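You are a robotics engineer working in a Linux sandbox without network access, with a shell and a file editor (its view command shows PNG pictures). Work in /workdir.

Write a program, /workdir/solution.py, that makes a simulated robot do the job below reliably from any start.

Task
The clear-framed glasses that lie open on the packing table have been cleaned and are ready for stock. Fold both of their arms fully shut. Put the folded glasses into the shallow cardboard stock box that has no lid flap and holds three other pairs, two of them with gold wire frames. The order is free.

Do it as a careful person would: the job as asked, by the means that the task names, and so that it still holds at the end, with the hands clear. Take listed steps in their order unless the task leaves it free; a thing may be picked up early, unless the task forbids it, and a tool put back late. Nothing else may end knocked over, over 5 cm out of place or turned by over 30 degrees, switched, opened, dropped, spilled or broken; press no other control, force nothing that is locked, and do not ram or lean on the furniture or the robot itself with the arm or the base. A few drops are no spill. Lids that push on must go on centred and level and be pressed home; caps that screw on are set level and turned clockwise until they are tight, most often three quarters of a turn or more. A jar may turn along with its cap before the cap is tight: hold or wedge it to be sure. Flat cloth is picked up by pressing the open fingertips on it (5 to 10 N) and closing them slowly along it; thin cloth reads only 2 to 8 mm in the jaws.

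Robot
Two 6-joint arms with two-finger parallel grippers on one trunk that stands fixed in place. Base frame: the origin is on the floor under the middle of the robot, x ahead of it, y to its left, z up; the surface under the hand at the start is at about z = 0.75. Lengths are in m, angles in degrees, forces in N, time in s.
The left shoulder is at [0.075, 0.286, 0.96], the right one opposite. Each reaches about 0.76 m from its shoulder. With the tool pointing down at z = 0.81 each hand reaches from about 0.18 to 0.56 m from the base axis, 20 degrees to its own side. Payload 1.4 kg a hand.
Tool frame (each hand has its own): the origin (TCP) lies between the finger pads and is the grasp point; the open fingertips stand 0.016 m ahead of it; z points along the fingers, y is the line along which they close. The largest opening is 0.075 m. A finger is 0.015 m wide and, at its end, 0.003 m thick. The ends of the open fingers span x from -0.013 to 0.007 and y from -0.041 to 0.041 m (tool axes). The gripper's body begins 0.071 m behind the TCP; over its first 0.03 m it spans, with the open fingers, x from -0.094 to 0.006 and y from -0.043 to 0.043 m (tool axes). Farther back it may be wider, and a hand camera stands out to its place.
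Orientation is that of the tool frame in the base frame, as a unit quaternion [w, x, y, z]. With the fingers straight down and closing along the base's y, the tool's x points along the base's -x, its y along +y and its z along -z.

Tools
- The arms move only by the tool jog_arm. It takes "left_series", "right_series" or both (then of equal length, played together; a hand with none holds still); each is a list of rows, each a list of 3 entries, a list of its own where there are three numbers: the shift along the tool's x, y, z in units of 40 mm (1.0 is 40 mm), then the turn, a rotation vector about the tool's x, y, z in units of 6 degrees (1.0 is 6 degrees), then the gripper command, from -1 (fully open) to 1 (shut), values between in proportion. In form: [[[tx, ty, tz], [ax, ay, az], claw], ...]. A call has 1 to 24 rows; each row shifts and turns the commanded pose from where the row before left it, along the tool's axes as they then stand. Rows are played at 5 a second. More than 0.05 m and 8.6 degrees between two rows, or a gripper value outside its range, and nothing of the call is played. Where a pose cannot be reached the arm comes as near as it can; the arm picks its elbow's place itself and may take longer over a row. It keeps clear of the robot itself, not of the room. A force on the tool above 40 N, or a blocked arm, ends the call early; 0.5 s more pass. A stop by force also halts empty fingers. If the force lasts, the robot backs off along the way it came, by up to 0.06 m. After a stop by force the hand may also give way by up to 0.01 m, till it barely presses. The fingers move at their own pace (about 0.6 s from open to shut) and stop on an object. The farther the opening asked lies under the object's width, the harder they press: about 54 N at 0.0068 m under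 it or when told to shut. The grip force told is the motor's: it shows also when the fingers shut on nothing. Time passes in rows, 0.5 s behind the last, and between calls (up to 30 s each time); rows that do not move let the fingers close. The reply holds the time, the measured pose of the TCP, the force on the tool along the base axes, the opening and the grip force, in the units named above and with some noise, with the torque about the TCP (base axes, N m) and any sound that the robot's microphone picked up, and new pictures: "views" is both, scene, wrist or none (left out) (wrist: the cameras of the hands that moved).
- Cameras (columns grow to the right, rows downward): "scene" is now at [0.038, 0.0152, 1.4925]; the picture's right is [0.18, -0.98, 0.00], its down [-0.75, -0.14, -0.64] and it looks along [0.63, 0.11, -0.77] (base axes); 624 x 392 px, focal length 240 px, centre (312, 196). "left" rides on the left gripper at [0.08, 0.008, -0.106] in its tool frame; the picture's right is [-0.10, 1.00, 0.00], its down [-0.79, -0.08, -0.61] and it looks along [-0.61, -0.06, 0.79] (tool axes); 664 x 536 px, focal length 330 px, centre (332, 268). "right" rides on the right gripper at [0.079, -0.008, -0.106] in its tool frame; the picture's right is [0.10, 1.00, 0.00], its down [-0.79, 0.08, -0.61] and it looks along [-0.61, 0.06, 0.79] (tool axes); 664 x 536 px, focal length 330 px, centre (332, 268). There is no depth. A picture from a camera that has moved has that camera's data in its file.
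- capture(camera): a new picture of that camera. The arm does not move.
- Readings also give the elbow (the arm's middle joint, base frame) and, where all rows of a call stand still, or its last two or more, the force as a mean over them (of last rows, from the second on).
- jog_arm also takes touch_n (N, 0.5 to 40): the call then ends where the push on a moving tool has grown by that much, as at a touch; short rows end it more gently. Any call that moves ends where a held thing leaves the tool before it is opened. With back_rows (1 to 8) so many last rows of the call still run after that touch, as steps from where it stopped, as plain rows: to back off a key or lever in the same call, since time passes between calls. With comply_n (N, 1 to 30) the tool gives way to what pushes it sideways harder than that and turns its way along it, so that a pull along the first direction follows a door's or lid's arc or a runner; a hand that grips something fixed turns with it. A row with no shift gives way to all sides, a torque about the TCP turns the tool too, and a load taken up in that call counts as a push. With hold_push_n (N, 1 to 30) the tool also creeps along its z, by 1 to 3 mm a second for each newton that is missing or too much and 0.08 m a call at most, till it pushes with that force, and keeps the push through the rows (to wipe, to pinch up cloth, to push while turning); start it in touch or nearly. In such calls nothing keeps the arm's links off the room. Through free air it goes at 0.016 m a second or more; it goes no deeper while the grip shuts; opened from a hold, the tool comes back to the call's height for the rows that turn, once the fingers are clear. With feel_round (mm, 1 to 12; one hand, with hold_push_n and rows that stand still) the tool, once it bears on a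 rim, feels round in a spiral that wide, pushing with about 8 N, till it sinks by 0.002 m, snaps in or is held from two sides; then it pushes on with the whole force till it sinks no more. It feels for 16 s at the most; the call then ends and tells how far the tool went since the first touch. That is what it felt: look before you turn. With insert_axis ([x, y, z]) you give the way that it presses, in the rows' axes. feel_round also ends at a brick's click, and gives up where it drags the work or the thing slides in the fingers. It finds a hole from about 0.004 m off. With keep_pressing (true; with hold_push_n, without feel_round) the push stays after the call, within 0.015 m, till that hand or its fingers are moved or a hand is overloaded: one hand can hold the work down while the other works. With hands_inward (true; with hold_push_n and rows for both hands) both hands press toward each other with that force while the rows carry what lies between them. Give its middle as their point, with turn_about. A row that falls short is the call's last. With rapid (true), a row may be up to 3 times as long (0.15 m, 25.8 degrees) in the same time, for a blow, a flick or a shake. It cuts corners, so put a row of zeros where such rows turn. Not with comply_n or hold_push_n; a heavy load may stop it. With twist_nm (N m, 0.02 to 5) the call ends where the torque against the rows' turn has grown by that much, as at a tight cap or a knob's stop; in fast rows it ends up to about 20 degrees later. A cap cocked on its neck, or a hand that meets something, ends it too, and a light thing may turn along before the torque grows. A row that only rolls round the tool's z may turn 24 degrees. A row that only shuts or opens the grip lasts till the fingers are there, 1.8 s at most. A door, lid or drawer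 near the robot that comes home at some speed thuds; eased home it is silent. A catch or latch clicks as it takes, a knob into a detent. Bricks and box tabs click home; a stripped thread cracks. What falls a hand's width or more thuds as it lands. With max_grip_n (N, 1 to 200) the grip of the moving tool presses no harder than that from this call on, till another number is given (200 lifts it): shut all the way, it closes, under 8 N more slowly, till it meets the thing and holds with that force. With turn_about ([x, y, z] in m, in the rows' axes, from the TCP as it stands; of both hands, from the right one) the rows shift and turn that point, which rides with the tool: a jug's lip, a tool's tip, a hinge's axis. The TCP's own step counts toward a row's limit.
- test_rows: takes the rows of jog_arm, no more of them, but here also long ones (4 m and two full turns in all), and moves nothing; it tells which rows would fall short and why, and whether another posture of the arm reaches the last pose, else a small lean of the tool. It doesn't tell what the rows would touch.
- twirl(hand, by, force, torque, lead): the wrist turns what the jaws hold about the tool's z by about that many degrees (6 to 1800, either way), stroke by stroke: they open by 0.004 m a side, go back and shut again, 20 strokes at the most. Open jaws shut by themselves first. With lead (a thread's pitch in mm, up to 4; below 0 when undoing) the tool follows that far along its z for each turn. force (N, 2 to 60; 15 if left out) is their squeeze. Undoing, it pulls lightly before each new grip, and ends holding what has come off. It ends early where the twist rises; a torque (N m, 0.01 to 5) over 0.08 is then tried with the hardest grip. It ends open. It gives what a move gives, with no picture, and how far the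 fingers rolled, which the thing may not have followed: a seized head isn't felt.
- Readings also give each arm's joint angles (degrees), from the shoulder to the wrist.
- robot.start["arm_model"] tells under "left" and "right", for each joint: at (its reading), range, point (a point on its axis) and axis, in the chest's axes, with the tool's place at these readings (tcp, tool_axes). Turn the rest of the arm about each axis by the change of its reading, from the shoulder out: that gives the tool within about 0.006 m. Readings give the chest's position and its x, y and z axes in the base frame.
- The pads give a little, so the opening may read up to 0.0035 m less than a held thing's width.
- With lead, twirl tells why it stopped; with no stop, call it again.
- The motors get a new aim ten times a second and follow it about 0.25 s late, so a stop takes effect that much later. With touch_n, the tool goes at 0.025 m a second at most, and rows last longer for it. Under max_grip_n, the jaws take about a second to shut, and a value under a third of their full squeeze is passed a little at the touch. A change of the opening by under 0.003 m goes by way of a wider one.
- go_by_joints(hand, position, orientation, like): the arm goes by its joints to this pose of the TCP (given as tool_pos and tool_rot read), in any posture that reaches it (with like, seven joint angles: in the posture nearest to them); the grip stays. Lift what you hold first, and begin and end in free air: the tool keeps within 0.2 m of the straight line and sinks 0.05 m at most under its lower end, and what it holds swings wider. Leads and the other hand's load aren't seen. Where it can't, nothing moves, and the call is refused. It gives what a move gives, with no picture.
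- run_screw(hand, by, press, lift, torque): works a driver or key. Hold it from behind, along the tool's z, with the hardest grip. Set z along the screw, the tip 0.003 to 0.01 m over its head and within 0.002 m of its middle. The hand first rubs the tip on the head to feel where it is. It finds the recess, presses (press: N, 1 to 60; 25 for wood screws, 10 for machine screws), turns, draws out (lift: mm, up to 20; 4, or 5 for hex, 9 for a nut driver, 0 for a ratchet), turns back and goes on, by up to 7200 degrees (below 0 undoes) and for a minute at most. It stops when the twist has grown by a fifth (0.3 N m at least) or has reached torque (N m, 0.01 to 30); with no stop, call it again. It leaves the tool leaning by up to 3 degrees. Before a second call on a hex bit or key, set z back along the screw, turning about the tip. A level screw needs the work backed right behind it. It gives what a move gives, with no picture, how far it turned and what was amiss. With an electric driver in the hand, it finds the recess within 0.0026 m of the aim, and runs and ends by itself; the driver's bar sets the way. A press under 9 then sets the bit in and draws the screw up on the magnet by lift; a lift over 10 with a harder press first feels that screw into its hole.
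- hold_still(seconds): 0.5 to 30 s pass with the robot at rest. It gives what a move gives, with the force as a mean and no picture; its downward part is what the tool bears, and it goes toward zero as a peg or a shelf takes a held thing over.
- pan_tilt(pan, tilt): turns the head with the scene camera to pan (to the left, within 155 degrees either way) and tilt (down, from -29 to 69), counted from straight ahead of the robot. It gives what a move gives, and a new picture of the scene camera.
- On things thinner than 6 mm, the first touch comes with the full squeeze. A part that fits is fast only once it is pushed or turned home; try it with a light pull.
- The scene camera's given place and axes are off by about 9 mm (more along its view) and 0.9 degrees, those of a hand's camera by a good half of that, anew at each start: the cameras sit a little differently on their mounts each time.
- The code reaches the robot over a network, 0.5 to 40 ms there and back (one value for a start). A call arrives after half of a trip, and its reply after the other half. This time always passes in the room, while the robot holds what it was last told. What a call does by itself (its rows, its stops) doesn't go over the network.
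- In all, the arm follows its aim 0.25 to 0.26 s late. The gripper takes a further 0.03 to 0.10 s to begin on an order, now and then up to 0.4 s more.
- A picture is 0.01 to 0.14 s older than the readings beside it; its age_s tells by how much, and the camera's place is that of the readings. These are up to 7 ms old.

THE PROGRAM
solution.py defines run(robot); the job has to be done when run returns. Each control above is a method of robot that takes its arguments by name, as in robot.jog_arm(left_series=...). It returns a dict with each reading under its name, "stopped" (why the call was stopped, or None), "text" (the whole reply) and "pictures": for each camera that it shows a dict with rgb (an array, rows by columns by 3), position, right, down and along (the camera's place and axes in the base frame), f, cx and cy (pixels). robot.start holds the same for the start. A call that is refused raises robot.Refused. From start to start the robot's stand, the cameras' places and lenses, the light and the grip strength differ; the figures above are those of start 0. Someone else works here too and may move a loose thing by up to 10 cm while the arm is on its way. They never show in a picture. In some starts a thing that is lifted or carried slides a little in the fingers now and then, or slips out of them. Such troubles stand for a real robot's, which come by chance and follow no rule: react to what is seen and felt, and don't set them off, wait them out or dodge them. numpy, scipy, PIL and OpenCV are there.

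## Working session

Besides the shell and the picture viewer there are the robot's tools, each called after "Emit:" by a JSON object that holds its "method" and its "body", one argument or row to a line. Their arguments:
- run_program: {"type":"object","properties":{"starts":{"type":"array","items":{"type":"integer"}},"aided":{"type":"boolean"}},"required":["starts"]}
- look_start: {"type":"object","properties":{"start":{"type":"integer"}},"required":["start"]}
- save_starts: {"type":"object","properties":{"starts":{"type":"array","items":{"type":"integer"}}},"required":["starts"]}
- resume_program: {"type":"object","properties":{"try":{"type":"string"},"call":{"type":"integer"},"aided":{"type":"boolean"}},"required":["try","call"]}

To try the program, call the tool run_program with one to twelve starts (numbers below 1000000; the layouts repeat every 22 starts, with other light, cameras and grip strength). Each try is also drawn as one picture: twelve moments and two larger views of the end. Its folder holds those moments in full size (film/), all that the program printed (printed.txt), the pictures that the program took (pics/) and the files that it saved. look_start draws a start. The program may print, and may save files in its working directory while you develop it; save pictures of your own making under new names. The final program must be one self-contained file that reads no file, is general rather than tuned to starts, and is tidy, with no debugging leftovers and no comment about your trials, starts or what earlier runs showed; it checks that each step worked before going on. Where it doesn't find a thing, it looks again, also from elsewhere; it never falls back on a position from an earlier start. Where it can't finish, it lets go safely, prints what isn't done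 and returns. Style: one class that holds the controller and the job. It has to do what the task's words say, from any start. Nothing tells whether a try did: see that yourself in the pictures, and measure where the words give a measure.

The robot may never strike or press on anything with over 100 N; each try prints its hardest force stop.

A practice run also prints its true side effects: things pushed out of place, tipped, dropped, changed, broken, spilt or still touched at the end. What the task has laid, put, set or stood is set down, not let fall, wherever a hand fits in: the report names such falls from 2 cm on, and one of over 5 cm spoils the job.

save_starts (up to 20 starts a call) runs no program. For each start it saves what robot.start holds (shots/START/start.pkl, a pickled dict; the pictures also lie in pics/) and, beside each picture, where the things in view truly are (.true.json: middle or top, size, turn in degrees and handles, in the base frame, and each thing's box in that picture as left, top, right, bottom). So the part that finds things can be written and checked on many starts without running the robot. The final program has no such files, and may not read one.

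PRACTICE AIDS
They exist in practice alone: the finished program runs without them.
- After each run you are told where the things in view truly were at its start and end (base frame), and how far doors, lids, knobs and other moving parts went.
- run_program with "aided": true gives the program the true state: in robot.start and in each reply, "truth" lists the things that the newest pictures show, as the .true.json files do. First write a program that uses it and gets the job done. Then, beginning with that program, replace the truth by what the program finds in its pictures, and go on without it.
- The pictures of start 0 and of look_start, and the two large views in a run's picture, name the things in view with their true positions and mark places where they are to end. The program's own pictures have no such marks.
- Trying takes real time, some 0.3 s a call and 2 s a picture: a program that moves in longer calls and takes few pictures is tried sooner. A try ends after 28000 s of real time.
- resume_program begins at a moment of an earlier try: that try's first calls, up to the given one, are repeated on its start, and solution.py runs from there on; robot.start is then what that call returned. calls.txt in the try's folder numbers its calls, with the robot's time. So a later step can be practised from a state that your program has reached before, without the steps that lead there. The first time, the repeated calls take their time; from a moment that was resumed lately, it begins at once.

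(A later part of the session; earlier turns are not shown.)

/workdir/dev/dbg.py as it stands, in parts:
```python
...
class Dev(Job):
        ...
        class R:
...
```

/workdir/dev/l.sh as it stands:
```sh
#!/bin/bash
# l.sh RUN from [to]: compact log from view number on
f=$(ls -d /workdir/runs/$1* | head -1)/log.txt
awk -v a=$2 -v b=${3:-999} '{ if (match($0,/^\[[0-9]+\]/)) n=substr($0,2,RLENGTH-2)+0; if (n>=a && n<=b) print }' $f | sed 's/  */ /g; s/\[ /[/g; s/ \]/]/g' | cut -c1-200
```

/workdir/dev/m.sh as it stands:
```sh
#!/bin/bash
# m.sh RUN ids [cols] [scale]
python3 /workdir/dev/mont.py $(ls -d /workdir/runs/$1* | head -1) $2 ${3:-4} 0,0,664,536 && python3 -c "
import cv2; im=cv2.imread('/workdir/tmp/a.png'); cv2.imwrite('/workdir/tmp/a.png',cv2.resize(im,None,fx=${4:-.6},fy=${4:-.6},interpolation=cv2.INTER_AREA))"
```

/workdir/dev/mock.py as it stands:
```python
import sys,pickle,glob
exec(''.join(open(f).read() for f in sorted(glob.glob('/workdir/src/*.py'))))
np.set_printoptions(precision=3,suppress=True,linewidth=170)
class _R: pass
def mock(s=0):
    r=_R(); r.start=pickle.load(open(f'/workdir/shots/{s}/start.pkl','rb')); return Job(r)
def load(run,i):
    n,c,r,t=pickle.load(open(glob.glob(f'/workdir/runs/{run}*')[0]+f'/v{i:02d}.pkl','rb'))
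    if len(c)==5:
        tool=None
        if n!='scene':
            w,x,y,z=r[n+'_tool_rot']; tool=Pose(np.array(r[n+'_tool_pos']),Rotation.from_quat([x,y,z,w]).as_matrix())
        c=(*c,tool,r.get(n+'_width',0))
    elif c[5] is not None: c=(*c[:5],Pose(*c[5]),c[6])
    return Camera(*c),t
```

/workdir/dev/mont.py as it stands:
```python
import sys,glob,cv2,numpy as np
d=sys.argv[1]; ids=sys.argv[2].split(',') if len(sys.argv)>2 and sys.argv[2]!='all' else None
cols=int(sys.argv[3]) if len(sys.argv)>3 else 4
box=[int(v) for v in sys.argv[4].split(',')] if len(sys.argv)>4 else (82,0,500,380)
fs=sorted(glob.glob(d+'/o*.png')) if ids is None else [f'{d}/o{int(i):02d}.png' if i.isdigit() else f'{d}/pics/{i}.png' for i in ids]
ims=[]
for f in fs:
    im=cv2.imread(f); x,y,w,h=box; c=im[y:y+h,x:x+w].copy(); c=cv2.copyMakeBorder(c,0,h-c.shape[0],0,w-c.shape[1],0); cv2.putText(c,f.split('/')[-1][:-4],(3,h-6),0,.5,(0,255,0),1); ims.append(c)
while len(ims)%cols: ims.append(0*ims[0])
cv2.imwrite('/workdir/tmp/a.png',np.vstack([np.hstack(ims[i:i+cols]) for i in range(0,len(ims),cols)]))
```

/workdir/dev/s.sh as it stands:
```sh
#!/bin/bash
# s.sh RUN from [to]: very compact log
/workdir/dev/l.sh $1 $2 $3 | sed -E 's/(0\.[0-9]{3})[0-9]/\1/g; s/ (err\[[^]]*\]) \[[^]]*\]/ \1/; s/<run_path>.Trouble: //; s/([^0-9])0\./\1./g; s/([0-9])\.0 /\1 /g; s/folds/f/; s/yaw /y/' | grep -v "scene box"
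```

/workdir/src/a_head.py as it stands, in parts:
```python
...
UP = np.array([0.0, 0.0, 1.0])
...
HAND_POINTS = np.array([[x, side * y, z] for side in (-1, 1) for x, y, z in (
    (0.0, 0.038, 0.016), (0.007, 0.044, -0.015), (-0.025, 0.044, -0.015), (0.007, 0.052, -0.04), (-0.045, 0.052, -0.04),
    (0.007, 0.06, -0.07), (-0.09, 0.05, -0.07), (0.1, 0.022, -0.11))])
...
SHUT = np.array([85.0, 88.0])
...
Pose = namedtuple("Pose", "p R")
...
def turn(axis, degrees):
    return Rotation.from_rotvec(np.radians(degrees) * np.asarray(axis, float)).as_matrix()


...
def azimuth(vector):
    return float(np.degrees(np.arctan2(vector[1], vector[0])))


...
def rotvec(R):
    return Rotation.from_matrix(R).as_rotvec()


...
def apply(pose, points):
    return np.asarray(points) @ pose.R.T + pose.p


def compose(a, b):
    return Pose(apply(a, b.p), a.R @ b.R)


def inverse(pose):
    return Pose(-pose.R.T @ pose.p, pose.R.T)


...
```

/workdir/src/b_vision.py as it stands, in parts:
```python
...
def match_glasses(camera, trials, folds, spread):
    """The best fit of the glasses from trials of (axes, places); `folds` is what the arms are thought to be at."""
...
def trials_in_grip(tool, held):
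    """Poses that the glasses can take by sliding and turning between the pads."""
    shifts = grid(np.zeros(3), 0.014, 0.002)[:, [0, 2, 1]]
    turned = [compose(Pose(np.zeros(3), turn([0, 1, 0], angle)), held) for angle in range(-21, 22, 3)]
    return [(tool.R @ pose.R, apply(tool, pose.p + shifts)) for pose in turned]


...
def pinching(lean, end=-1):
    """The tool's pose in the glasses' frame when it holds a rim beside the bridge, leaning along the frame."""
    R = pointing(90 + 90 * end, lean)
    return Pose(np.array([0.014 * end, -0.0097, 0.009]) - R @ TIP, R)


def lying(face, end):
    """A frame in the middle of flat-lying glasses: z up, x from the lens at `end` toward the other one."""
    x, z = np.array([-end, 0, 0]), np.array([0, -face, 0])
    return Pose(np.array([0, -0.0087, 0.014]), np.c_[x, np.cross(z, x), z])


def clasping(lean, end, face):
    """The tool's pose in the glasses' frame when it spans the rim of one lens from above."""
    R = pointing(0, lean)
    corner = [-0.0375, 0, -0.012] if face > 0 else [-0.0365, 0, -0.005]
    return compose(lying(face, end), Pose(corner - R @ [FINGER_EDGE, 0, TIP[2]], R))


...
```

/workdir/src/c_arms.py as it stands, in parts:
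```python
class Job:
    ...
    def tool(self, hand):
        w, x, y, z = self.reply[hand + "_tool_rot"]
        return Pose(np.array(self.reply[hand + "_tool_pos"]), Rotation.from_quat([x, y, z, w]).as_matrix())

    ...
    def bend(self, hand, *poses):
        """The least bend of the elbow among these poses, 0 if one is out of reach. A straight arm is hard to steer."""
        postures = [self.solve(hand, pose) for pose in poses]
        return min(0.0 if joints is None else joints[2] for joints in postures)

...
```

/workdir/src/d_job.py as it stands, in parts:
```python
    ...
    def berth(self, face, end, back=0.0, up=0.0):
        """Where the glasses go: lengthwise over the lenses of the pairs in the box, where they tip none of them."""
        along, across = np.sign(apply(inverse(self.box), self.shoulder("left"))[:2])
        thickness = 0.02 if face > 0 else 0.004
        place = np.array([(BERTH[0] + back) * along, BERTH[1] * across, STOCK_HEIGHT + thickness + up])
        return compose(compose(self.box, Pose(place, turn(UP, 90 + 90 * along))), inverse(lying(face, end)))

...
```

```bash
cd /workdir
dev/s.sh 023_start7 38 60 | cut -c1-200; echo; dev/s.sh 023_start8 0 200 | grep -B5 -A3 '!!' | cut -c1-200
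```

```text
[38] t176.4 left p[.445 -.089 .753] y129 z[-.77 -.63 .03] x.13 f[85.3 86.2] sup[1. 1. 1.] 77 | G[.434, -.109, .763] y-50 t5 l=85 r=87.7
 left p[.410 -.069 .779] err[-1.5 -.3 .7] lead[-3. 2. -7.] F[1.6, .3, 2.0] w.068 g.0 
[39] t178.7 left p[.445 -.093 .752] y128.9 z[-.78 -.63 .01] x.13 f[85. 87.8] sup[1. 1. 1.] 72 | G[.434, -.109, .763] y-50 t5 l=85 r=87.7
 left p[.411 -.073 .772] err[.6 -1.3 1.1] lead[3. -6. 12.] F[-3.6, 3.9, -1.5] w.068 g.2 
 jaws left p[.411 -.074 .775] err[-2.7 3.8 -7.8] lead[. . .] F[1.4, -.7, -1.3] w.046 g11.7 
[40] t184.3 left p[.443 -.093 .753] y129.9 z[-.77 -.64 .01] x.14 f[84.9 87.9] sup[1. 1. 1.] 65 | G[.433, -.11, .763] y-48 t5 l=85 r=87.6
 left p[.410 -.073 .790] err[-.6 1. .5] lead[3. -4. 12.] F[-.7, .4, -2.8] w.046 g11.2 
[41] t187 left p[.443 -.092 .768] y130 z[-.77 -.64 .01] x.14 f[84.9 87.8] sup[1. 1. 1.] 64 | G[.432, -.11, .777] y-48 t5 l=84.9 r=87.6
 left p[.411 -.074 .864] err[.7 -.6 .6] lead[2. -4. 12.] F[-.6, .9, -2.9] w.046 g10.7 
[42] t190.3 left p[.443 -.093 .843] y129.6 z[-.77 -.64 .] x.14 f[84.9 87.5] sup[.9 1. 1.] 56 | G[.433, -.111, .851] y-49 t5 l=84.8 r=87.5
 left p[.536 .224 .856] err[-1.6 .5 -1.8] lead[. -. -3.] F[-6.2, .0, -.6] w.046 g11 
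[43] t198.1 left p[.573 .207 .839] y136.2 z[-.69 -.72 -.02] x.02 f[84.7 87.8] sup[1. 1. 1.] 67 | G[.564, .197, .852] y-43 t4 l=84.6 r=87.4
[43] left box p[.651 .118 .740] y-45.7 z[.05 .05 1.] sup .88 | [[.658, .121, .753]]
 left p[.589 .147 .835] err[-.2 .4 -.6] lead[1. -2. -4.] F[-10.5, 2.7, -.4] w.046 g10.3 
[44] t202.7 left p[.625 .128 .816] y135.3 z[-.7 -.71 .04] x.02 f[84.6 87.9] sup[1. 1. 1.] 64 | G[.615, .119, .829] y-43 t1 l=84.4 r=87.4
[44] left box p[.651 .122 .741] y-45.7 z[.07 .03 1.] sup .78 | [[.658, .121, .753]]
 left p[.597 .139 .814] err[2.1 -1.1 1.2] lead[4. -3. -2.] F[-7.1, 1.1, .7] w.046 g10.2 
[45] t205.6 left p[.633 .120 .794] y135.2 z[-.7 -.71 .04] x.04 f[84.3 88.] sup[1. 1. 1.] 67 | G[.624, .112, .807] y-43 t0 l=84.4 r=87.3
 left p[.594 .140 .804] err[-1.1 -.1 .9] lead[-1. -1. -6.] F[1.6, -.2, .6] w.046 g10.8 
 jaws left p[.593 .142 .793] err[-.6 1.2 3.8] lead[. . .] F[1.1, .4, 1.0] w.062 g.0 
[46] left box p[.649 .120 .744] y-45.2 z[.06 .03 1.] sup .97 | [[.658, .121, .753]]
[46] t213.3 inspect p[.682 .096 .779] y-140.3 z[.52 -.69 -.51] x.08 f[88. 88.4] sup[.57 .67 .71] 22 | G[.614, .102, .781] y-40 t42 l=85 r=87.7
[47] left box p[.647 .118 .743] y-45.2 z[.06 .03 1.] sup .99 | [[.658, .121, .753]]
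[47] t219.2 inspect p[.675 .092 .777] y-141.5 z[.53 -.71 -.46] x.07 f[88. 88.3] sup[.6 .96 .88] 40 | G[.614, .102, .781] y-40 t42 l=85 r=87.7
[48] t229.2 scene [18, 30, 4, 12] p[.732 .237 .756] y136.1 z[-.42 -.41 .81] x-.02 f[50.4 7.9] sup[.65 .21 .71] 30 | G[.614, .102, .781] y-40 t42 l=85 r=87.7
[49] t239.5 scene [6, 26, 6, 5] p[.735 .235 .755] y126 z[-.46 -.32 .83] x-.01 f[49.6 14.3] sup[.49 .17 .92] 26 | G[.614, .102, .781] y-40 t42 l=85 r=87.7
[50] t249.2 scene [10, 12, -6, 15] p[.723 .251 .761] y-46 z[-.72 -.7 -.02] x.03 f[88. 89.2] sup[.38 .75 .67] 15 | G[.614, .102, .781] y-40 t42 l=85 r=87.7
[51] left box p[.647 .116 .743] y-45.4 z[.06 .03 1.] sup .94 | [[.658, .121, .753]]
[51] t261.6 inspect p[.683 .090 .777] y-143.2 z[.47 -.67 -.58] x.03 f[85.1 87.1] sup[.48 .79 .79] 27 | G[.614, .102, .781] y-40 t42 l=85 r=87.7
[52] left box p[.646 .119 .743] y-45.3 z[.06 .03 1.] sup .97 | [[.658, .121, .753]]
[52] t267.8 inspect p[.615 .110 .779] y139.4 z[-.57 -.7 -.43] x-.05 f[87. 87.2] sup[.63 .96 .83] 48 | G[.614, .102, .781] y-40 t42 l=85 r=87.7
!! the glasses are not to be seen
[53] t279.6 scene [8, 43, -2, 14] p[.732 .237 .756] y134.8 z[-.44 -.41 .8] x-.03 f[49.8 8.4] sup[.77 .25 .71] 43 | G[.614, .102, .781] y-40 t42 l=85 r=87.7
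!! the glasses are out of reach
[54] t291.1 scene [4, 34, -4, 16] p[.732 .237 .755] y134.8 z[-.43 -.39 .81] x-.03 f[49.8 8.4] sup[.66 .17 .79] 34 | G[.614, .102, .781] y-40 t42 l=85 r=87.7
[55] t301.5 scene [8, 18, 8, 17] p[.736 .234 .755] y137.1 z[-.43 -.38 .82] x-.07 f[49.4 3.4] sup[.49 .17 .75] 18 | G[.614, .102, .781] y-40 t42 l=85 r=87.7
[56] t311 scene [13, 26, 0, 13] p[.725 .238 .754] y128.1 z[-.45 -.34 .82] x-.01 f[72. 15.4] sup[.57 .29 .67] 26 | G[.614, .102, .781] y-40 t42 l=85 r=87.7
[57] left box p[.646 .117 .742] y-45.4 z[.06 .03 1.] sup .93 | [[.658, .121, .753]]
[57] t323 inspect p[.679 .089 .776] y-141.5 z[.5 -.68 -.54] x.06 f[88. 88.2] sup[.63 .88 .83] 38 | G[.614, .102, .781] y-40 t42 l=85 r=87.7
[58] left box p[.647 .119 .742] y-45.2 z[.06 .03 1.] sup .96 | [[.658, .121, .753]]
[58] t328.7 inspect p[.679 .095 .776] y-142.4 z[.51 -.68 -.52] x.02 f[85.5 87.1] sup[.48 .67 .75] 23 | G[.614, .102, .781] y-40 t42 l=85 r=87.7
!! the glasses are not to be seen
[59] t340.2 scene [8, 15, 0, 16] p[.729 .251 .760] y-44.7 z[-.7 -.71 -.01] x.03 f[88. 89.2] sup[.35 .75 .67] 16 | G[.614, .102, .781] y-40 t42 l=85 r=87.7
[60] t349.8 scene [18, 26, 6, 14] p[.735 .236 .755] y126.7 z[-.47 -.34 .82] x-.01 f[49.5 14.2] sup[.52 .21 .79] 26 | G[.614, .102, .781] y-40 t42 l=85 r=87.7

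 right p[.449 -.079 .78] err[.2 -.6 .] lead[. 1. 4.] F[2.2, 2.2, -2.3] w.065 g.1 
[35] t167 scene [32, 64, 100, 72] p[.486 -.038 .758] y141.5 z[-.62 -.78 .06] x.06 f[86.9 86.3] sup[1. 1. 1.] 100 | G[.457, -.07, .763] y-40 t5 l=85 r=87.6
[36] t181.7 left p[.463 -.060 .757] y137.5 z[-.68 -.74 -.01] x.10 f[85.4 87.8] sup[1. 1. 1.] 90 | G[.457, -.07, .763] y-40 t5 l=85 r=87.6
 left p[.426 -.045 .823] err[.1 .4 -.9] lead[-2. -1. -5.] F[-5.1, 5.4, .8] w.068 g.0 
[37] t185.1 left p[.475 -.048 .771] y137.6 z[-.68 -.73 -.06] x.10 f[85.8 85.3] sup[.26 .38 .25] -18 | G[.495, -.035, .763] y-38 t5 l=85 r=87.6
!! the left camera has lost the glasses
[38] t194.7 scene [28, 50, 98, 70] p[.526 -.001 .758] y143.8 z[-.59 -.81 .07] x.07 f[86.5 85.7] sup[.98 1. 1.] 98 | G[.495, -.035, .763] y-38 t5 l=85 r=87.6
[39] t208.6 left p[.502 -.026 .755] y139.8 z[-.65 -.76 .01] x.10 f[84.7 84.7] sup[1. 1. .96] 84 | G[.495, -.035, .763] y-38 t5 l=85 r=87.6
 left p[.465 -.012 .821] err[-.5 .5 -1.] lead[2. -1. -4.] F[1.3, .2, .1] w.068 g.0 
```

```bash
cd /workdir && dev/m.sh 023_start7 45,46,47,52,53 3 .75; ls runs/023_start7 | head -30 | tr '\n' ' '; ls runs/023_start7/film
```

```text
calls.txt film film.png log.txt moves.txt o03.png o04.png o05.png o06.png o07.png o08.png o09.png o10.png o11.png o12.png o13.png o14.png o15.png o16.png o17.png o18.png o19.png o20.png o21.png o22.png o23.png o24.png o25.png o26.png o27.png 00_0s.png
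01_69s.png
02_151s.png
03_240s.png
04_328s.png
05_359s.png
06_434s.png
07_458s.png
08_488s.png
09_518s.png
10_528s.png
11_564s.png
```

View /workdir/tmp/a.png

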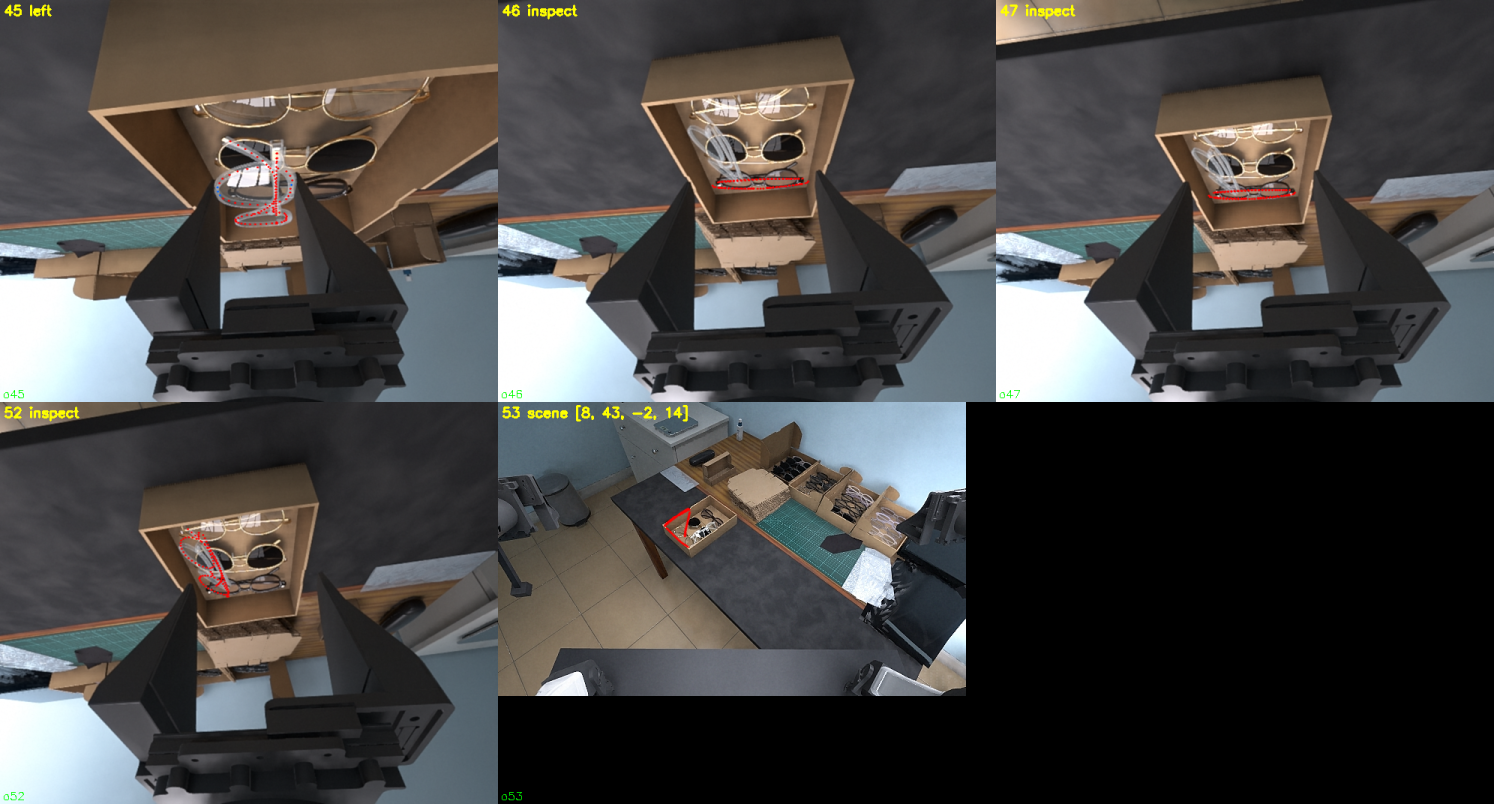

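```bash
cd /workdir && nproc && cat > dev/held_test.py <<'E'
exec(open('/workdir/dev/mock.py').read())
import multiprocessing as mp, os
def tf(t):
    g=[x for x in t or [] if x['name']=='clear glasses']
    if not g: return None
    out=[]
    for n in ("left temple arm","right temple arm"):
        c=[x for x in t if x['name']==n and 0.06<np.linalg.norm(np.array(x['pivot'])-g[0]['centre'])<0.075]
        out.append(c[0]['now'] if c else np.nan)
    return np.array(out)
def job(f):
    n,c,r,t=pickle.load(open(f,'rb'))
    if n!='right' or not(0.0015<r['right_width']<0.008) or tf(t) is None: return
    cam,_=load(f.split('/')[-2],int(f.split('/')[-1][1:-4]))
    true=tf(t)
    if np.isnan(true).any(): return
    held=inverse(pinching(20))
    s=match_glasses(cam,trials_in_grip(cam.tool,held),np.clip(true+[6,-6],0,SHUT),(0.002,2.0,8.0))
    rel=compose(inverse(cam.tool),s.pose)
    ang=np.degrees(rotvec(rel.R@held.R.T))
    return f"{f.split('/')[-2]} {f.split('/')[-1][1:-4]} d{(1e3*(rel.p-held.p)).round(0)} a{ang.round(0)} true{true} err{(s.folds-true).round(1)} sup{s.support.round(2)} {s.score:.0f}", np.abs(s.folds-true).max(), s.score, s.support
fs=sorted(glob.glob('/workdir/runs/02[0-3]*/v*.pkl'))
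with mp.Pool(os.cpu_count()) as p: res=[r for r in p.map(job,fs) if r]
print(len(res),'err pct',np.percentile([r[1] for r in res],[50,90,99]),'score pct',np.percentile([r[2] for r in res],[1,10,50,90]))
for r in res:
    if r[1]>4 or r[3].min()<0.7: print(r[0])
E
time OMP_NUM_THREADS=1 python3 dev/held_test.py | cut -c1-170 | head -60
```

```text
2
258 err pct [2.211 5.293 9.457] score pct [27.   40.5  48.25 56.65]
020_start0 08 d[-2.  1.  2.] a[-2. -2. -0.] true[5.  4.4] err[-3.   6.2] sup[1. 1. 1.] 57
020_start0 16 d[-10.   1.  12.] a[-2. -6. -0.] true[ 5.  65.7] err[-5.3 -1.6] sup[1. 1. 1.] 55
020_start0 17 d[-8.  1. 12.] a[-2. -3. -1.] true[ 5.  82.5] err[-4.8 -1.6] sup[1.   1.   0.94] 48
020_start0 27 d[11.  1. 11.] a[-1. 13. -1.] true[85.  87.7] err[-1.6 -2.3] sup[1.   1.   0.67] 42
020_start0 30 d[11.  2. 15.] a[-2. 15. -1.] true[85.  87.7] err[-1.7 -3. ] sup[1.   1.   0.64] 41
020_start0 31 d[11.  1. 10.] a[-2. 13. -1.] true[84.9 87.6] err[-1.5 -2. ] sup[1.   1.   0.65] 42
020_start1 15 d[4. 2. 9.] a[-3.  4. -2.] true[ 5.  35.1] err[-3.5  6.5] sup[0.96 1.   1.  ] 60
022_start0 08 d[-10.   1.   8.] a[-2. -5. -1.] true[4.5 5.1] err[-5.3  7.8] sup[1. 1. 1.] 55
022_start0 09 d[-10.   1.   8.] a[-2. -5. -1.] true[4.5 5.1] err[-5.4  7.9] sup[1. 1. 1.] 55
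022_start0 10 d[-9.  1. 12.] a[-1. -8. -1.] true[4.5 5.1] err[-0.3  4.6] sup[1.   0.73 1.  ] 51
022_start0 11 d[-9.  1. 12.] a[-1. -8. -1.] true[4.5 5.1] err[-0.3  4.7] sup[1.   0.73 1.  ] 52
022_start0 16 d[-13.   1.  11.] a[-2. -6. -1.] true[ 4.5 68.7] err[-5.8 -2.3] sup[1. 1. 1.] 49
022_start0 25 d[ 4.  1. 15.] a[-1. 10. -1.] true[70.3 87.7] err[-0.2 -3.1] sup[1.   0.96 0.68] 44
022_start0 27 d[ 9.  1. 14.] a[-2. 14. -1.] true[85.  87.7] err[-1.8 -3.1] sup[1.   1.   0.62] 41
022_start0 28 d[ 9.  1. 14.] a[-2. 14. -1.] true[85.  87.7] err[-1.9 -3.3] sup[1.   1.   0.57] 38
022_start0 29 d[ 9.  1. 14.] a[-2. 14. -1.] true[85.  87.7] err[-1.9 -3.3] sup[1.   1.   0.57] 40
022_start0 30 d[ 9.  1. 14.] a[-2. 14. -1.] true[85.  87.7] err[-1.9 -3.3] sup[1.   1.   0.57] 40
022_start1 25 d[ 0. -1.  3.] a[-0.  3. -0.] true[68.5 87.7] err[-2.7 -1.9] sup[1.   1.   0.69] 46
022_start1 26 d[ 8. -1. 16.] a[-0. 15.  0.] true[83.  87.7] err[-4.1 -6.9] sup[1.   1.   0.72] 46
022_start1 32 d[-8.  2. 11.] a[-0. 12. -0.] true[85.  87.7] err[-3.1 -0.3] sup[0.6  1.   0.83] 20
022_start1 48 d[ 8.  2. 15.] a[-3. 14. -2.] true[84.6 87.4] err[-1.3 -2.5] sup[1.   1.   0.63] 42
022_start1 49 d[8. 1. 7.] a[-2. 11. -1.] true[84.6 87.4] err[-1.7 -1.9] sup[1.   1.   0.69] 40
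022_start1 52 d[ 5.  2. 13.] a[-3. 10. -1.] true[84.6 87.4] err[-1.9 -2.1] sup[1.   1.   0.65] 41
022_start1 54 d[ 5.  1. 13.] a[-3. 10. -1.] true[84.6 87.5] err[-2.3 -2.5] sup[1.   1.   0.65] 41
022_start1 55 d[ 7.  1. 11.] a[-3. 12. -2.] true[84.6 87.4] err[-1.6 -2.2] sup[1.   1.   0.65] 39
022_start2 08 d[-9.  0.  8.] a[ -1. -12.   1.] true[5.1 3.4] err[-5.6 10.1] sup[0.7 1.  1. ] 50
022_start2 09 d[-9.  1.  9.] a[ -2. -12.   0.] true[5.1 3.4] err[-5.1  8.5] sup[0.83 1.   1.  ] 52
022_start2 10 d[-9.  1.  8.] a[ -1. -12.   1.] true[5.1 3.4] err[-5.1  9. ] sup[0.83 1.   1.  ] 53
022_start2 11 d[-9.  1.  8.] a[ -1. -12.   1.] true[5.1 3.4] err[-5.1  9. ] sup[0.83 1.   1.  ] 53
022_start2 15 d[-12.   1.  11.] a[ -1. -14.  -1.] true[ 5.1 35.2] err[-4.9  1.6] sup[1. 1. 1.] 57
022_start2 16 d[-10.   0.   9.] a[ -1. -12.  -1.] true[ 5.1 66.2] err[-5.2 -2.3] sup[1. 1. 1.] 55
022_start2 17 d[-13.   0.  10.] a[  0. -18.  -0.] true[ 5.1 82.9] err[-5.1 -1.6] sup[1.   1.   0.79] 48
022_start2 28 d[13.  1. 16.] a[-1. 17. -1.] true[85.  87.7] err[-1.9 -2.2] sup[1.   1.   0.59] 42
022_start2 29 d[13.  1. 16.] a[-1. 17. -2.] true[85.  87.7] err[-1.7 -2.2] sup[1.   1.   0.64] 42
022_start2 30 d[16.  0. 14.] a[-0. 20. -2.] true[85.  87.7] err[-1.7  0.3] sup[1.   1.   0.57] 43
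023_start4 16 d[-13.  -1.  10.] a[  1. -16.  -1.] true[ 5.  69.6] err[-4.  -5.8] sup[1.   1.   0.94] 54
023_start4 18 d[2. 0. 2.] a[-0.  3. -2.] true[ 5.  87.7] err[ 1.9 -1. ] sup[1.   0.68 0.86] 39
023_start4 26 d[ 6.  2. 16.] a[-2. 10. -0.] true[83.6 87.7] err[-2.5 -3.3] sup[1.   1.   0.61] 46
023_start4 27 d[13.  2.  9.] a[-2. 16. -2.] true[85.  87.7] err[-1.6 -2.8] sup[1.   1.   0.65] 42
023_start4 28 d[10.  2.  9.] a[-2. 14. -2.] true[85.  87.7] err[-1.8 -2.5] sup[1.   1.   0.63] 40
023_start4 29 d[13.  2.  9.] a[-2. 17. -2.] true[85.  87.7] err[-1.7 -2.9] sup[1.   1.   0.67] 42
023_start4 30 d[12.  2.  9.] a[-2. 17. -2.] true[85.  87.7] err[-1.7 -2.8] sup[1.   1.   0.67] 42
023_start4 31 d[13.  2.  9.] a[-2. 16. -2.] true[85.  87.7] err[-1.7 -2.8] sup[1.   1.   0.67] 42
023_start5 26 d[12.  1. 16.] a[-1. 17. -1.] true[84.9 87.7] err[-2.8 -5.1] sup[1.   1.   0.55] 42
023_start5 27 d[11.  0.  9.] a[-1. 14. -1.] true[84.9 87.7] err[-2.4 -3.2] sup[1.   1.   0.61] 40
023_start5 28 d[11.  0.  9.] a[-1. 14. -1.] true[84.9 87.7] err[-2.3 -3.1] sup[1.   1.   0.61] 40
023_start5 29 d[11.  0.  9.] a[-1. 14. -1.] true[85.  87.7] err[-2.4 -3.1] sup[1.   1.   0.61] 40
023_start6 17 d[-13.  -0.   7.] a[  1. -18.  -1.] true[ 4.5 85.6] err[-3.5 -2.5] sup[1.   1.   0.67] 48
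023_start6 26 d[16.  1.  7.] a[-1. 20. -2.] true[84.3 87.7] err[-1.7 -4.5] sup[1.   1.   0.59] 42
023_start6 27 d[14.  1. 12.] a[-2. 19. -1.] true[85.  87.7] err[-1.7 -4.4] sup[1.   1.   0.59] 40
023_start6 28 d[13.  2.  9.] a[-2. 17. -1.] true[85.  87.7] err[-1.5 -3. ] sup[1.   1.   0.65] 38
023_start6 29 d[13.  2.  9.] a[-2. 17. -2.] true[85.  87.7] err[-1.3 -2.9] sup[1.   1.   0.62] 41
023_start6 30 d[13.  2.  9.] a[-2. 17. -2.] true[85.  87.7] err[-1.2 -2.9] sup[1.   1.   0.62] 41
023_start6 31 d[13.  2.  9.] a[-2. 17. -2.] true[85.  87.7] err[-1.3 -2.8] sup[1.   1.   0.62] 41
023_start6 32 d[15.  2.  9.] a[-2. 21. -1.] true[85.  87.7] err[-1.9 -2.6] sup[1.   1.   0.64] 41
023_start8 08 d[-8.  1. 10.] a[-2. -4.  0.] true[4.  0.7] err[-4.3  8. ] sup[1. 1. 1.] 58
023_start8 10 d[-3.  1.  2.] a[-2. -1. -2.] true[4.  0.7] err[0.  1.4] sup[1.   1.   0.37] 37
023_start8 11 d[-3.  1.  2.] a[-2. -1. -2.] true[4.  0.7] err[0.  1.3] sup[1.   1.   0.42] 38
023_start8 16 d[-7.  1. 10.] a[-3. -4.  0.] true[ 4.  66.8] err[-4.2 -0.8] sup[1. 1. 1.] 55
real	0m35.084s
user	0m57.711s
sys	0m1.504s
```

```bash
cd /workdir && for r in 022_start1 023_start4 023_start6; do echo == $r; dev/s.sh $r 0 400 | grep -B4 -A0 '!!' | grep -v '^--' | sed -E 's/ lead\[[^]]*\]//; s/z\[[^]]*\] //' | cut -c1-150 | head -24; done
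```

```text
== 022_start1
[41] t190.3 left p[.459 -.077 .762] y138.9 f[85. 88.5] sup[1. 1. 1.] 61 | G[.451, -.085, .763] y-42 t4 l=85 r=87.6
 left p[.418 -.058 .790] err[-.3 .9 -.2] F[-1.8, -.4, -2.7] w.046 g10.9 
[42] t193 left p[.459 -.076 .776] y138.8 f[84.9 88.5] sup[1. 1. 1.] 60 | G[.451, -.084, .777] y-42 t5 l=84.9 r=87.6
 left p[.417 -.057 .835] err[-1.2 1.1 -27.8] F[-4.6, 3.3, .0] w.026 g.1 stopped in row 3 (left hand): the held thing left the tool; the commanded pose
!! a move was stopped (stopped in row 3 (left hand): the held thing left the tool; the commanded pose is now the measured one)
== 023_start4
[35] t151.8 scene [45, 48, 72, 54] p[.442 -.097 .759] y129.7 x.06 f[83.2 86.4] sup[.85 .83 .71] 72 | G[.426, -.113, .763] y-50 t5 l=85 r=87.6
[36] t167.3 left p[.439 -.095 .749] y129.2 x.15 f[84.8 84.] sup[1. 1. .92] 80 | G[.426, -.113, .763] y-50 t5 l=85 r=87.6
 left p[.407 -.077 .818] err[-.3 .1 -.4] F[-.5, 2.3, 1.2] w.068 g.2 
[37] t171.2 left p[.433 -.099 .737] y127.5 x.16 f[85.2 85.2] sup[. . .] -56 | G[.481, -.058, .763] y-58 t5 l=85 r=87.6
!! the left camera has lost the glasses
 left p[.463 -.020 .765] err[-.5 .6 -1.5] F[-5.3, 3.4, 1.9] w.068 g.1 
 jaws left p[.467 -.023 .768] err[2.3 -.5 5.4] F[-2.2, 2.2, 1.0] w.045 g10.6 
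[43] t207.8 left p[.501 -.050 .748] y122 x.13 f[84.6 79.9] sup[1. 1. 1.] 56 | G[.482, -.057, .763] y-59 t5 l=85 r=87.6
 left p[.469 -.023 .785] err[2.2 -.1 2.9] F[-3.0, 1.3, 1.0] w.026 g.0 stopped in row 1 (left hand): the held thing left the tool; the commanded pose i
!! a move was stopped (stopped in row 1 (left hand): the held thing left the tool; the commanded pose is now the measured one)
 jaws left p[.430 .000 .767] err[.3 1.4 -3.7] F[3.5, -1.4, .5] w.045 g15.3 
[49] t257.9 left p[.464 -.027 .749] y121 x.16 f[84.9 81.7] sup[1. 1. 1.] 49 | G[.45, -.041, .763] y-58 t5 l=85 r=87.6
 left p[.430 .000 .780] err[-.2 -.1 -1.6] F[.6, .6, -2.8] w.045 g16.7 
[50] t259.8 left p[.464 -.027 .761] y121 x.17 f[84.9 82.] sup[1. 1. 1.] 49 | G[.449, -.041, .775] y-58 t5 l=84.9 r=87.6
!! the arms of the glasses are not fully shut
 jaws left p[.436 .000 .766] err[-.8 -.7 -4.7] F[2.4, -.8, .0] w.045 g15.5 
[56] t304.4 left p[.468 -.030 .749] y116.6 x.16 f[85. 82.6] sup[1. 1. 1.] 46 | G[.451, -.043, .763] y-63 t5 l=85 r=87.6
 left p[.435 .001 .780] err[-.7 .1 -.1] F[2.3, -1.5, -2.2] w.045 g15.4 
[57] t306.3 left p[.467 -.029 .763] y116.6 x.16 f[84.9 82.3] sup[1. 1. 1.] 46 | G[.45, -.043, .776] y-63 t5 l=84.9 r=87.6
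!! the arms of the glasses are not fully shut
 jaws left p[.434 -.000 .767] err[-.9 -1.2 -4.2] F[.7, -.7, -.6] w.045 g14.9 
[63] t354.6 left p[.465 -.032 .749] y115.4 x.17 f[85. 84.5] sup[1. 1. 1.] 48 | G[.449, -.046, .763] y-64 t5 l=85 r=87.6
 left p[.434 -.000 .780] err[.2 .1 -.5] F[-.5, -.1, -2.8] w.045 g15.3 
[64] t356.5 left p[.465 -.032 .763] y115.5 x.17 f[84.9 82.1] sup[1. 1. 1.] 48 | G[.449, -.046, .776] y-64 t5 l=84.9 r=87.6
== 023_start6
[41] t188.4 left p[.413 -.132 .760] y119.1 x.07 f[85.1 88.] sup[1. 1. 1.] 62 | G[.404, -.136, .763] y-58 t5 l=85 r=87.6
 left p[.380 -.101 .786] err[-1.7 1.7 -1.8] F[-2.5, 4.9, 1.1] w.046 g10.9 
[42] t192.6 left p[.411 -.130 .770] y118.9 x.08 f[85. 88.] sup[1. 1. 1.] 62 | G[.402, -.134, .773] y-58 t5 l=84.9 r=87.5
 left p[.381 -.104 .864] err[1.5 -2.4 4.7] F[-3.3, 4.0, -1.5] w.029 g.1 stopped in row 1 (left hand): the held thing left the tool; the commanded pose
!! a move was stopped (stopped in row 1 (left hand): the held thing left the tool; the commanded pose is now the measured one)
[48] t246.2 left p[.344 -.049 .760] y114.4 x.07 f[85.1 88.1] sup[1. 1. 1.] 61 | G[.335, -.051, .763] y-63 t4 l=85 r=87.6
 left p[.315 -.019 .790] err[.1 -.6 .5] F[-.5, 1.6, -2.0] w.046 g14.2 
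[49] t248.9 left p[.344 -.05 .775] y114.3 x.07 f[85. 87.9] sup[1. 1. 1.] 61 | G[.335, -.051, .778] y-63 t4 l=84.9 r=87.5
 left p[.318 -.021 .833] err[2.8 -1.6 -25.3] F[-1.0, .8, -.1] w.025 g.1 stopped in row 3 (left hand): the held thing left the tool; the commanded pose
!! a move was stopped (stopped in row 3 (left hand): the held thing left the tool; the commanded pose is now the measured one)
[56] t299.6 left p[.324 -.019 .774] y104.8 x.07 f[88. 88.3] sup[1. .88 1.] 56 | G[.314, -.02, .777] y-73 t5 l=84.9 r=87.6
 left p[.3 .018 .859] err[-1.3 1.1 .2] F[.5, -.3, -3.4] w.046 g1.2 
[57] t303 left p[.322 -.017 .844] y103 x.07 f[88. 88.] sup[. . .] -31 | G[.271, .016, .758] y-81 t180 l=85 r=87.7
[57] t303 left slid p[.323 -.023 .866] y102.8 x-.10 f[88. 88.6] sup[.55 . .78] 6 | G[.271, .016, .758] y-81 t180 l=85 r=87.7
!! the left camera has lost the glasses
[61] t336.1 left p[.255 .006 .761] y98 x-.02 f[83.3 88.3] sup[1. 1. 1.] 66 | G[.271, .016, .758] y-81 t180 l=85 r=87.7
 left p[.263 .048 .769] err[-.8 1.4 -.7] F[-1.9, 1.3, .9] w.068 g.1 
[62] t339.8 left p[.256 .009 .762] y97.8 x-.02 f[84.2 88.4] sup[1. 1. 1.] 68 | G[.271, .016, .758] y-81 t180 l=85 r=87.7
 left p[.264 .049 .768] err[-.4 -.7 3.3] F[-8.6, 7.5, 22.9] w.067 g.0 
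!! something holds the left hand back
[66] t373.1 left p[.254 .006 .760] y98 x-.02 f[83.3 88.3] sup[1. 1. 1.] 72 | G[.271, .016, .758] y-81 t180 l=85 r=87.7
 left p[.262 .049 .768] err[-.9 1.8 -1.2] F[-1.8, .8, 6.4] w.068 g.0 
[67] t377.6 left p[.256 .01 .762] y98.3 x-.01 f[84.1 88.3] sup[1. 1. 1.] 65 | G[.271, .016, .758] y-81 t180 l=85 r=87.7
 left p[.262 .050 .767] err[-2. -.4 2.1] F[-10.4, 9.0, 24.1] w.067 g.1 
```

```bash
cd /workdir && cat dev/e8.py; for r in 024 025 026 027; do echo == $r; head -3 runs/${r}_start6/calls.txt | cut -c1-120; grep -c . runs/${r}_start6/log.txt; done; dev/s.sh 027 0 14 | sed -E 's/ lead\[[^]]*\]//; s/z\[[^]]*\] //' | cut -c1-150 | head -20
```

```text
FORCE = 30
def go(j):
    h = "left"
    def show(tag):
        j.look(h); g = [t for t in j.truth if t["name"] == "clear glasses"][0]
        j.say(f"{tag} [{j.n}] t{j.reply['t']} rel{(1e3*(np.array(g['centre'])-j.tool(h).p)).round(0)} z{g['centre'][2]} y{g['yaw']} t{g['tilt']} w{j.reply[h+'_width']} g{j.reply[h+'_grasp_force']}")
    j.jaws(h, 0.0, FORCE)
    show("before")
    for dz in (0.05, 0.04) + (-0.07, 0.07) * 14:
        r = j.send({h: j.plan(h, j.aim[h], [shifted(j.aim[h], dz * UP)], 0.015)[0]}); show(f"dz{dz} {r}")
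        if r or j.reply[h+'_width'] < .03: return
== 024
1 4.6 s jog_arm
2 5.3 s jog_arm
3 6.4 s hold_still
18
== 025
1 4.6 s jog_arm
2 5.3 s jog_arm
3 6.4 s hold_still
23
== 026
1 4.6 s jog_arm
2 5.3 s jog_arm
3 6.4 s hold_still
32
== 027
1 4.6 s jog_arm
2 5.3 s jog_arm
3 6.4 s hold_still
32
 jaws left p[.382 -.103 .774] err[.1 .9 -2.] F[-1.7, 1.9, .5] w.046 g27.1 
before [1] t187.8 rel[22. -33. -12.] z.763 y-58 t5 w.046 g27.2
dz.05 None [2] t190.2 rel[22. -32. -14.] z.795 y-58 t6 w.046 g26.7
dz.04 None [3] t192.5 rel[23. -32. -14.] z.834 y-58 t6 w.046 g27.3
dz-.07 None [4] t195.1 rel[22. -32. -12.] z.783 y-58 t5 w.046 g27.2
dz.07 None [5] t197.7 rel[22. -32. -15.] z.832 y-58 t7 w.046 g27.4
dz-.07 None [6] t200.4 rel[22. -32. -13.] z.783 y-58 t5 w.046 g27.4
dz.07 None [7] t203 rel[22. -33. -15.] z.832 y-58 t7 w.046 g27.0
dz-.07 None [8] t205.6 rel[22. -33. -12.] z.784 y-58 t5 w.046 g27.4
dz.07 None [9] t208.3 rel[22. -32. -15.] z.833 y-58 t7 w.046 g26.7
dz-.07 None [10] t210.9 rel[23. -32. -12.] z.783 y-58 t5 w.046 g27.3
dz.07 None [11] t213.6 rel[22. -32. -14.] z.834 y-58 t6 w.046 g27.1
dz-.07 None [12] t216.2 rel[22. -32. -13.] z.783 y-58 t5 w.046 g26.9
dz.07 None [13] t218.8 rel[21. -34. -15.] z.832 y-63 t7 w.044 g27.2
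dz-.07 None [14] t221.4 rel[21. -34. -13.] z.782 y-63 t5 w.044 g27.9
dz.07 None [15] t224.1 rel[20. -34. -15.] z.833 y-63 t7 w.044 g27.7
dz-.07 None [16] t226.7 rel[20. -36. -12.] z.783 y-63 t5 w.044 g27.3
dz.07 None [17] t229.4 rel[20. -35. -15.] z.831 y-63 t7 w.044 g27.1
dz-.07 None [18] t232 rel[20. -35. -12.] z.784 y-63 t5 w.044 g27.9
dz.07 None [19] t234.6 rel[20. -35. -15.] z.831 y-63 t7 w.044 g27.8
```

```bash
cd /workdir && cat > /tmp/t1.py <<'E'
exec(open('/workdir/dev/mock.py').read())
B={0:(0.694,0.086),1:(0.694,0.156),2:(0.623,0.156),3:(0.658,0.121)}
for s in range(4):
    j=mock(s); j.box=Pose(np.array([*B[s],0.75]),turn(UP,-45))
    print(s,[(lean,round(j.bend('left',*[compose(j.berth(1,1,0,up),clasping(lean,1,1)) for up in (0,0.04)]))) for lean in (20,26,32,38,44,50)])
for lean in (26,32,38,44,50):
    g=compose(inverse(lying(1,1)),clasping(lean,1,1)); print(lean,apply(g,HAND_POINTS)[:8].round(3)[[0,7]].tolist())
E
python3 /tmp/t1.py; grep -h "^\[3\] " runs/023_start*/log.txt | cut -c1-60; python3 - <<'E'
import json,glob
for s in range(0,26):
    t=json.load(open(glob.glob(f'/workdir/shots/{s}/pics/*scene.true.json')[0]))
    t=t if isinstance(t,list) else t.get('things',t)
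    b=[x for x in t if x['name']=='left stock box'][0]; g=[x for x in t if x['name']=='clear glasses'][0]
    print(s,b.get('top',b.get('centre')),b.get('yaw'),g['centre'],g['yaw'],end=' | ' if s%2==0 else '\n')
E
```

```text
0 [(20, 0), (26, 0), (32, 0), (38, 48), (44, 63), (50, 74)]
1 [(20, 0), (26, 0), (32, 39), (38, 56), (44, 68), (50, 78)]
2 [(20, 56), (26, 68), (32, 79), (38, 88), (44, 96), (50, 103)]
3 [(20, 0), (26, 43), (32, 60), (38, 72), (44, 82), (50, 90)]
26 [[-0.031, -0.038, -0.009], [-0.176, -0.022, 0.06]]
32 [[-0.032, -0.038, -0.008], [-0.183, -0.022, 0.046]]
38 [[-0.032, -0.038, -0.008], [-0.188, -0.022, 0.03]]
44 [[-0.032, -0.038, -0.007], [-0.192, -0.022, 0.014]]
50 [[-0.033, -0.038, -0.007], [-0.194, -0.022, -0.002]]
[3] scene box p[0.709  0.0988 0.7501] yaw -45.7 z[-0.02 -0.0
[3] t10.3 scene [104, 47, 25, 14] p[ 0.5774 -0.1547  0.7588]
[3] scene box p[0.6952 0.1465 0.7502] yaw -44.8 z[-0.01  0. 
[3] t10.8 scene [102, 74, 24, 47] p[ 0.5732 -0.0992  0.7567]
[3] scene box p[0.6196 0.1585 0.7474] yaw -45.0 z[-0.01 -0.0
[3] t11.3 scene [100, 56, 11, 22] p[ 0.4908 -0.0842  0.7581]
[3] scene box p[0.6753 0.1292 0.7507] yaw -45.3 z[-0.02 -0. 
[3] t10.9 scene [102, 50, 5, 18] p[ 0.5449 -0.1163  0.7585] 
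[3] scene box p[0.717  0.1144 0.7549] yaw -44.7 z[-0.04  0. 
[3] t10.3 scene [102, 54, 14, 42] p[ 0.593  -0.1365  0.7584]
[3] scene box p[0.7011 0.1576 0.752 ] yaw -44.9 z[-0.03  0.0
[3] t10.6 scene [103, 58, 16, 22] p[ 0.5757 -0.0891  0.7591]
0 [0.694, 0.086, 0.753] -135.0 [0.568, -0.16, 0.773] -129.0 | 1 [0.694, 0.156, 0.753] -135.0 [0.568, -0.089, 0.773] -130.0
2 [0.623, 0.156, 0.753] -135.0 [0.498, -0.089, 0.773] -129.0 | 3 [0.658, 0.121, 0.753] -135.0 [0.533, -0.124, 0.773] -129.0
4 [0.694, 0.086, 0.753] -135.0 [0.568, -0.16, 0.773] -130.0 | 5 [0.694, 0.156, 0.753] -135.0 [0.568, -0.089, 0.773] -129.0
6 [0.623, 0.156, 0.753] -135.0 [0.498, -0.089, 0.773] -129.0 | 7 [0.658, 0.121, 0.753] -135.0 [0.533, -0.124, 0.773] -129.0
8 [0.694, 0.086, 0.753] -135.0 [0.568, -0.16, 0.773] -129.0 | 9 [0.694, 0.156, 0.753] -135.0 [0.568, -0.089, 0.773] -129.0
10 [0.623, 0.156, 0.753] -135.0 [0.498, -0.089, 0.773] -129.0 | 11 [0.658, 0.121, 0.753] -135.0 [0.533, -0.124, 0.773] -129.0
12 [0.694, 0.086, 0.753] -135.0 [0.568, -0.16, 0.773] -130.0 | 13 [0.694, 0.156, 0.753] -135.0 [0.568, -0.089, 0.773] -129.0
14 [0.623, 0.156, 0.753] -135.0 [0.498, -0.089, 0.773] -129.0 | 15 [0.658, 0.121, 0.753] -135.0 [0.533, -0.124, 0.773] -130.0
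16 [0.694, 0.086, 0.753] -135.0 [0.568, -0.16, 0.773] -129.0 | Traceback (most recent call last):
  File "<stdin>", line 5, in <module>
IndexError: list index out of range
```

```bash
cd /workdir && cat > /tmp/t1.py <<'E'
exec(open('/workdir/dev/mock.py').read())
for i in (36,39,40,41,42,43,46,49):
    c,t=load('023_start4',i)
    if c.tool: print(i,c.tool.p,'lean',np.degrees(np.arccos(-c.tool.R[2,2])).round(1),'az',round(azimuth(c.tool.R[:,2])))
E
python3 /tmp/t1.py; grep "scene box" runs/023_start4/log.txt | head -4 | cut -c1-80; dev/s.sh 023_start4 38 43 | cut -c1-140; dev/m.sh 023_start4 35,42,43 3 .7
```

```text
36 [ 0.41  -0.071  0.848] lean 40.8 az -54
39 [ 0.473 -0.01   0.847] lean 41.9 az -62
40 [ 0.465 -0.021  0.818] lean 35.4 az -61
41 [ 0.462 -0.018  0.795] lean 35.2 az -59
42 [ 0.462 -0.019  0.775] lean 36.3 az -57
43 [ 0.467 -0.023  0.769] lean 36.1 az -55
46 [ 0.432 -0.002  0.819] lean 35.5 az -60
49 [0.431 0.    0.768] lean 34.7 az -56
[3] scene box p[0.709  0.0988 0.7501] yaw -45.7 z[-0.02 -0.01  1.  ] sup 0.88 | 
[35] scene box p[0.7088 0.0981 0.751 ] yaw -45.7 z[-0.02 -0.01  1.  ] sup 0.86 |
[38] scene box p[0.7101 0.0976 0.7509] yaw -48.7 z[-0.03  0.01  1.  ] sup 0.89 |
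[44] scene box p[0.7088 0.0982 0.7507] yaw -45.6 z[-0.02 -0.01  1.  ] sup 0.88 |
[38] t181.8 scene [-6, 68, 90, 64] p[.501 -.042 .759] y120.5 z[-.86 -.51 .06] x.03 f[84.1 81.7] sup[.98 .88 .88] 90 | G[.481, -.058, .763] y
[39] t195.7 left p[.493 -.044 .748] y120.9 z[-.86 -.52 .02] x.15 f[84.6 85.] sup[.98 1. 1.] 76 | G[.481, -.058, .763] y-58 t5 l=85 r=87.6
 left p[.465 -.021 .817] err[-.4 .4 .] lead[-1. -. -6.] F[-3.8, 4.0, -.2] w.068 g.0 
[40] t198.8 left p[.494 -.044 .751] y120.8 z[-.86 -.51 -.01] x.15 f[85.1 88.4] sup[1. 1. 1.] 78 | G[.481, -.058, .763] y-58 t5 l=85 r=87.6
 left p[.461 -.018 .795] err[-1.2 .8 .6] lead[-4. 1. -8.] F[-2.4, 1.5, 1.6] w.068 g.0 
[41] t201.2 left p[.495 -.045 .750] y120.8 z[-.86 -.51 -.03] x.14 f[85.1 88.1] sup[1. 1. 1.] 67 | G[.481, -.058, .763] y-58 t5 l=85 r=87.6
 left p[.462 -.019 .775] err[.4 -.7 .1] lead[-3. 1. -9.] F[-1.7, 1.5, 1.7] w.068 g.0 
[42] t203.6 left p[.498 -.049 .748] y121.7 z[-.85 -.52 -.04] x.14 f[84.8 79.] sup[1. 1. 1.] 57 | G[.481, -.058, .763] y-58 t5 l=85 r=87.6
 left p[.463 -.020 .765] err[-.5 .6 -1.5] lead[1. -1. -4.] F[-5.3, 3.4, 1.9] w.068 g.1 
 jaws left p[.467 -.023 .768] err[2.3 -.5 5.4] lead[. . .] F[-2.2, 2.2, 1.0] w.045 g10.6 
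[43] t207.8 left p[.501 -.050 .748] y122 z[-.85 -.52 -.05] x.13 f[84.6 79.9] sup[1. 1. 1.] 56 | G[.482, -.057, .763] y-59 t5 l=85 r=87.6
 left p[.469 -.023 .785] err[2.2 -.1 2.9] lead[2. -. 3.] F[-3.0, 1.3, 1.0] w.026 g.0 stopped in row 1 (left hand): the held thing left the t
!! a move was stopped (stopped in row 1 (left hand): the held thing left the tool; the commanded pose is now the measured one)
 left p[.462 -.020 .866] err[-1.5 .5 .8] lead[-6. . -10.] F[-.3, .0, 2.8] w.0 g11.4 
 left p[.470 -.026 .779] err[6.7 -5.5 9.8] lead[-26. 23. -37.] F[-5.9, 4.3, 10.6] w.0 g11.4 
 jaws left p[.471 -.027 .779] err[33.5 -29. 47.2] lead[. . .] F[-6.0, 3.5, 10.4] w.015 g.1 
```

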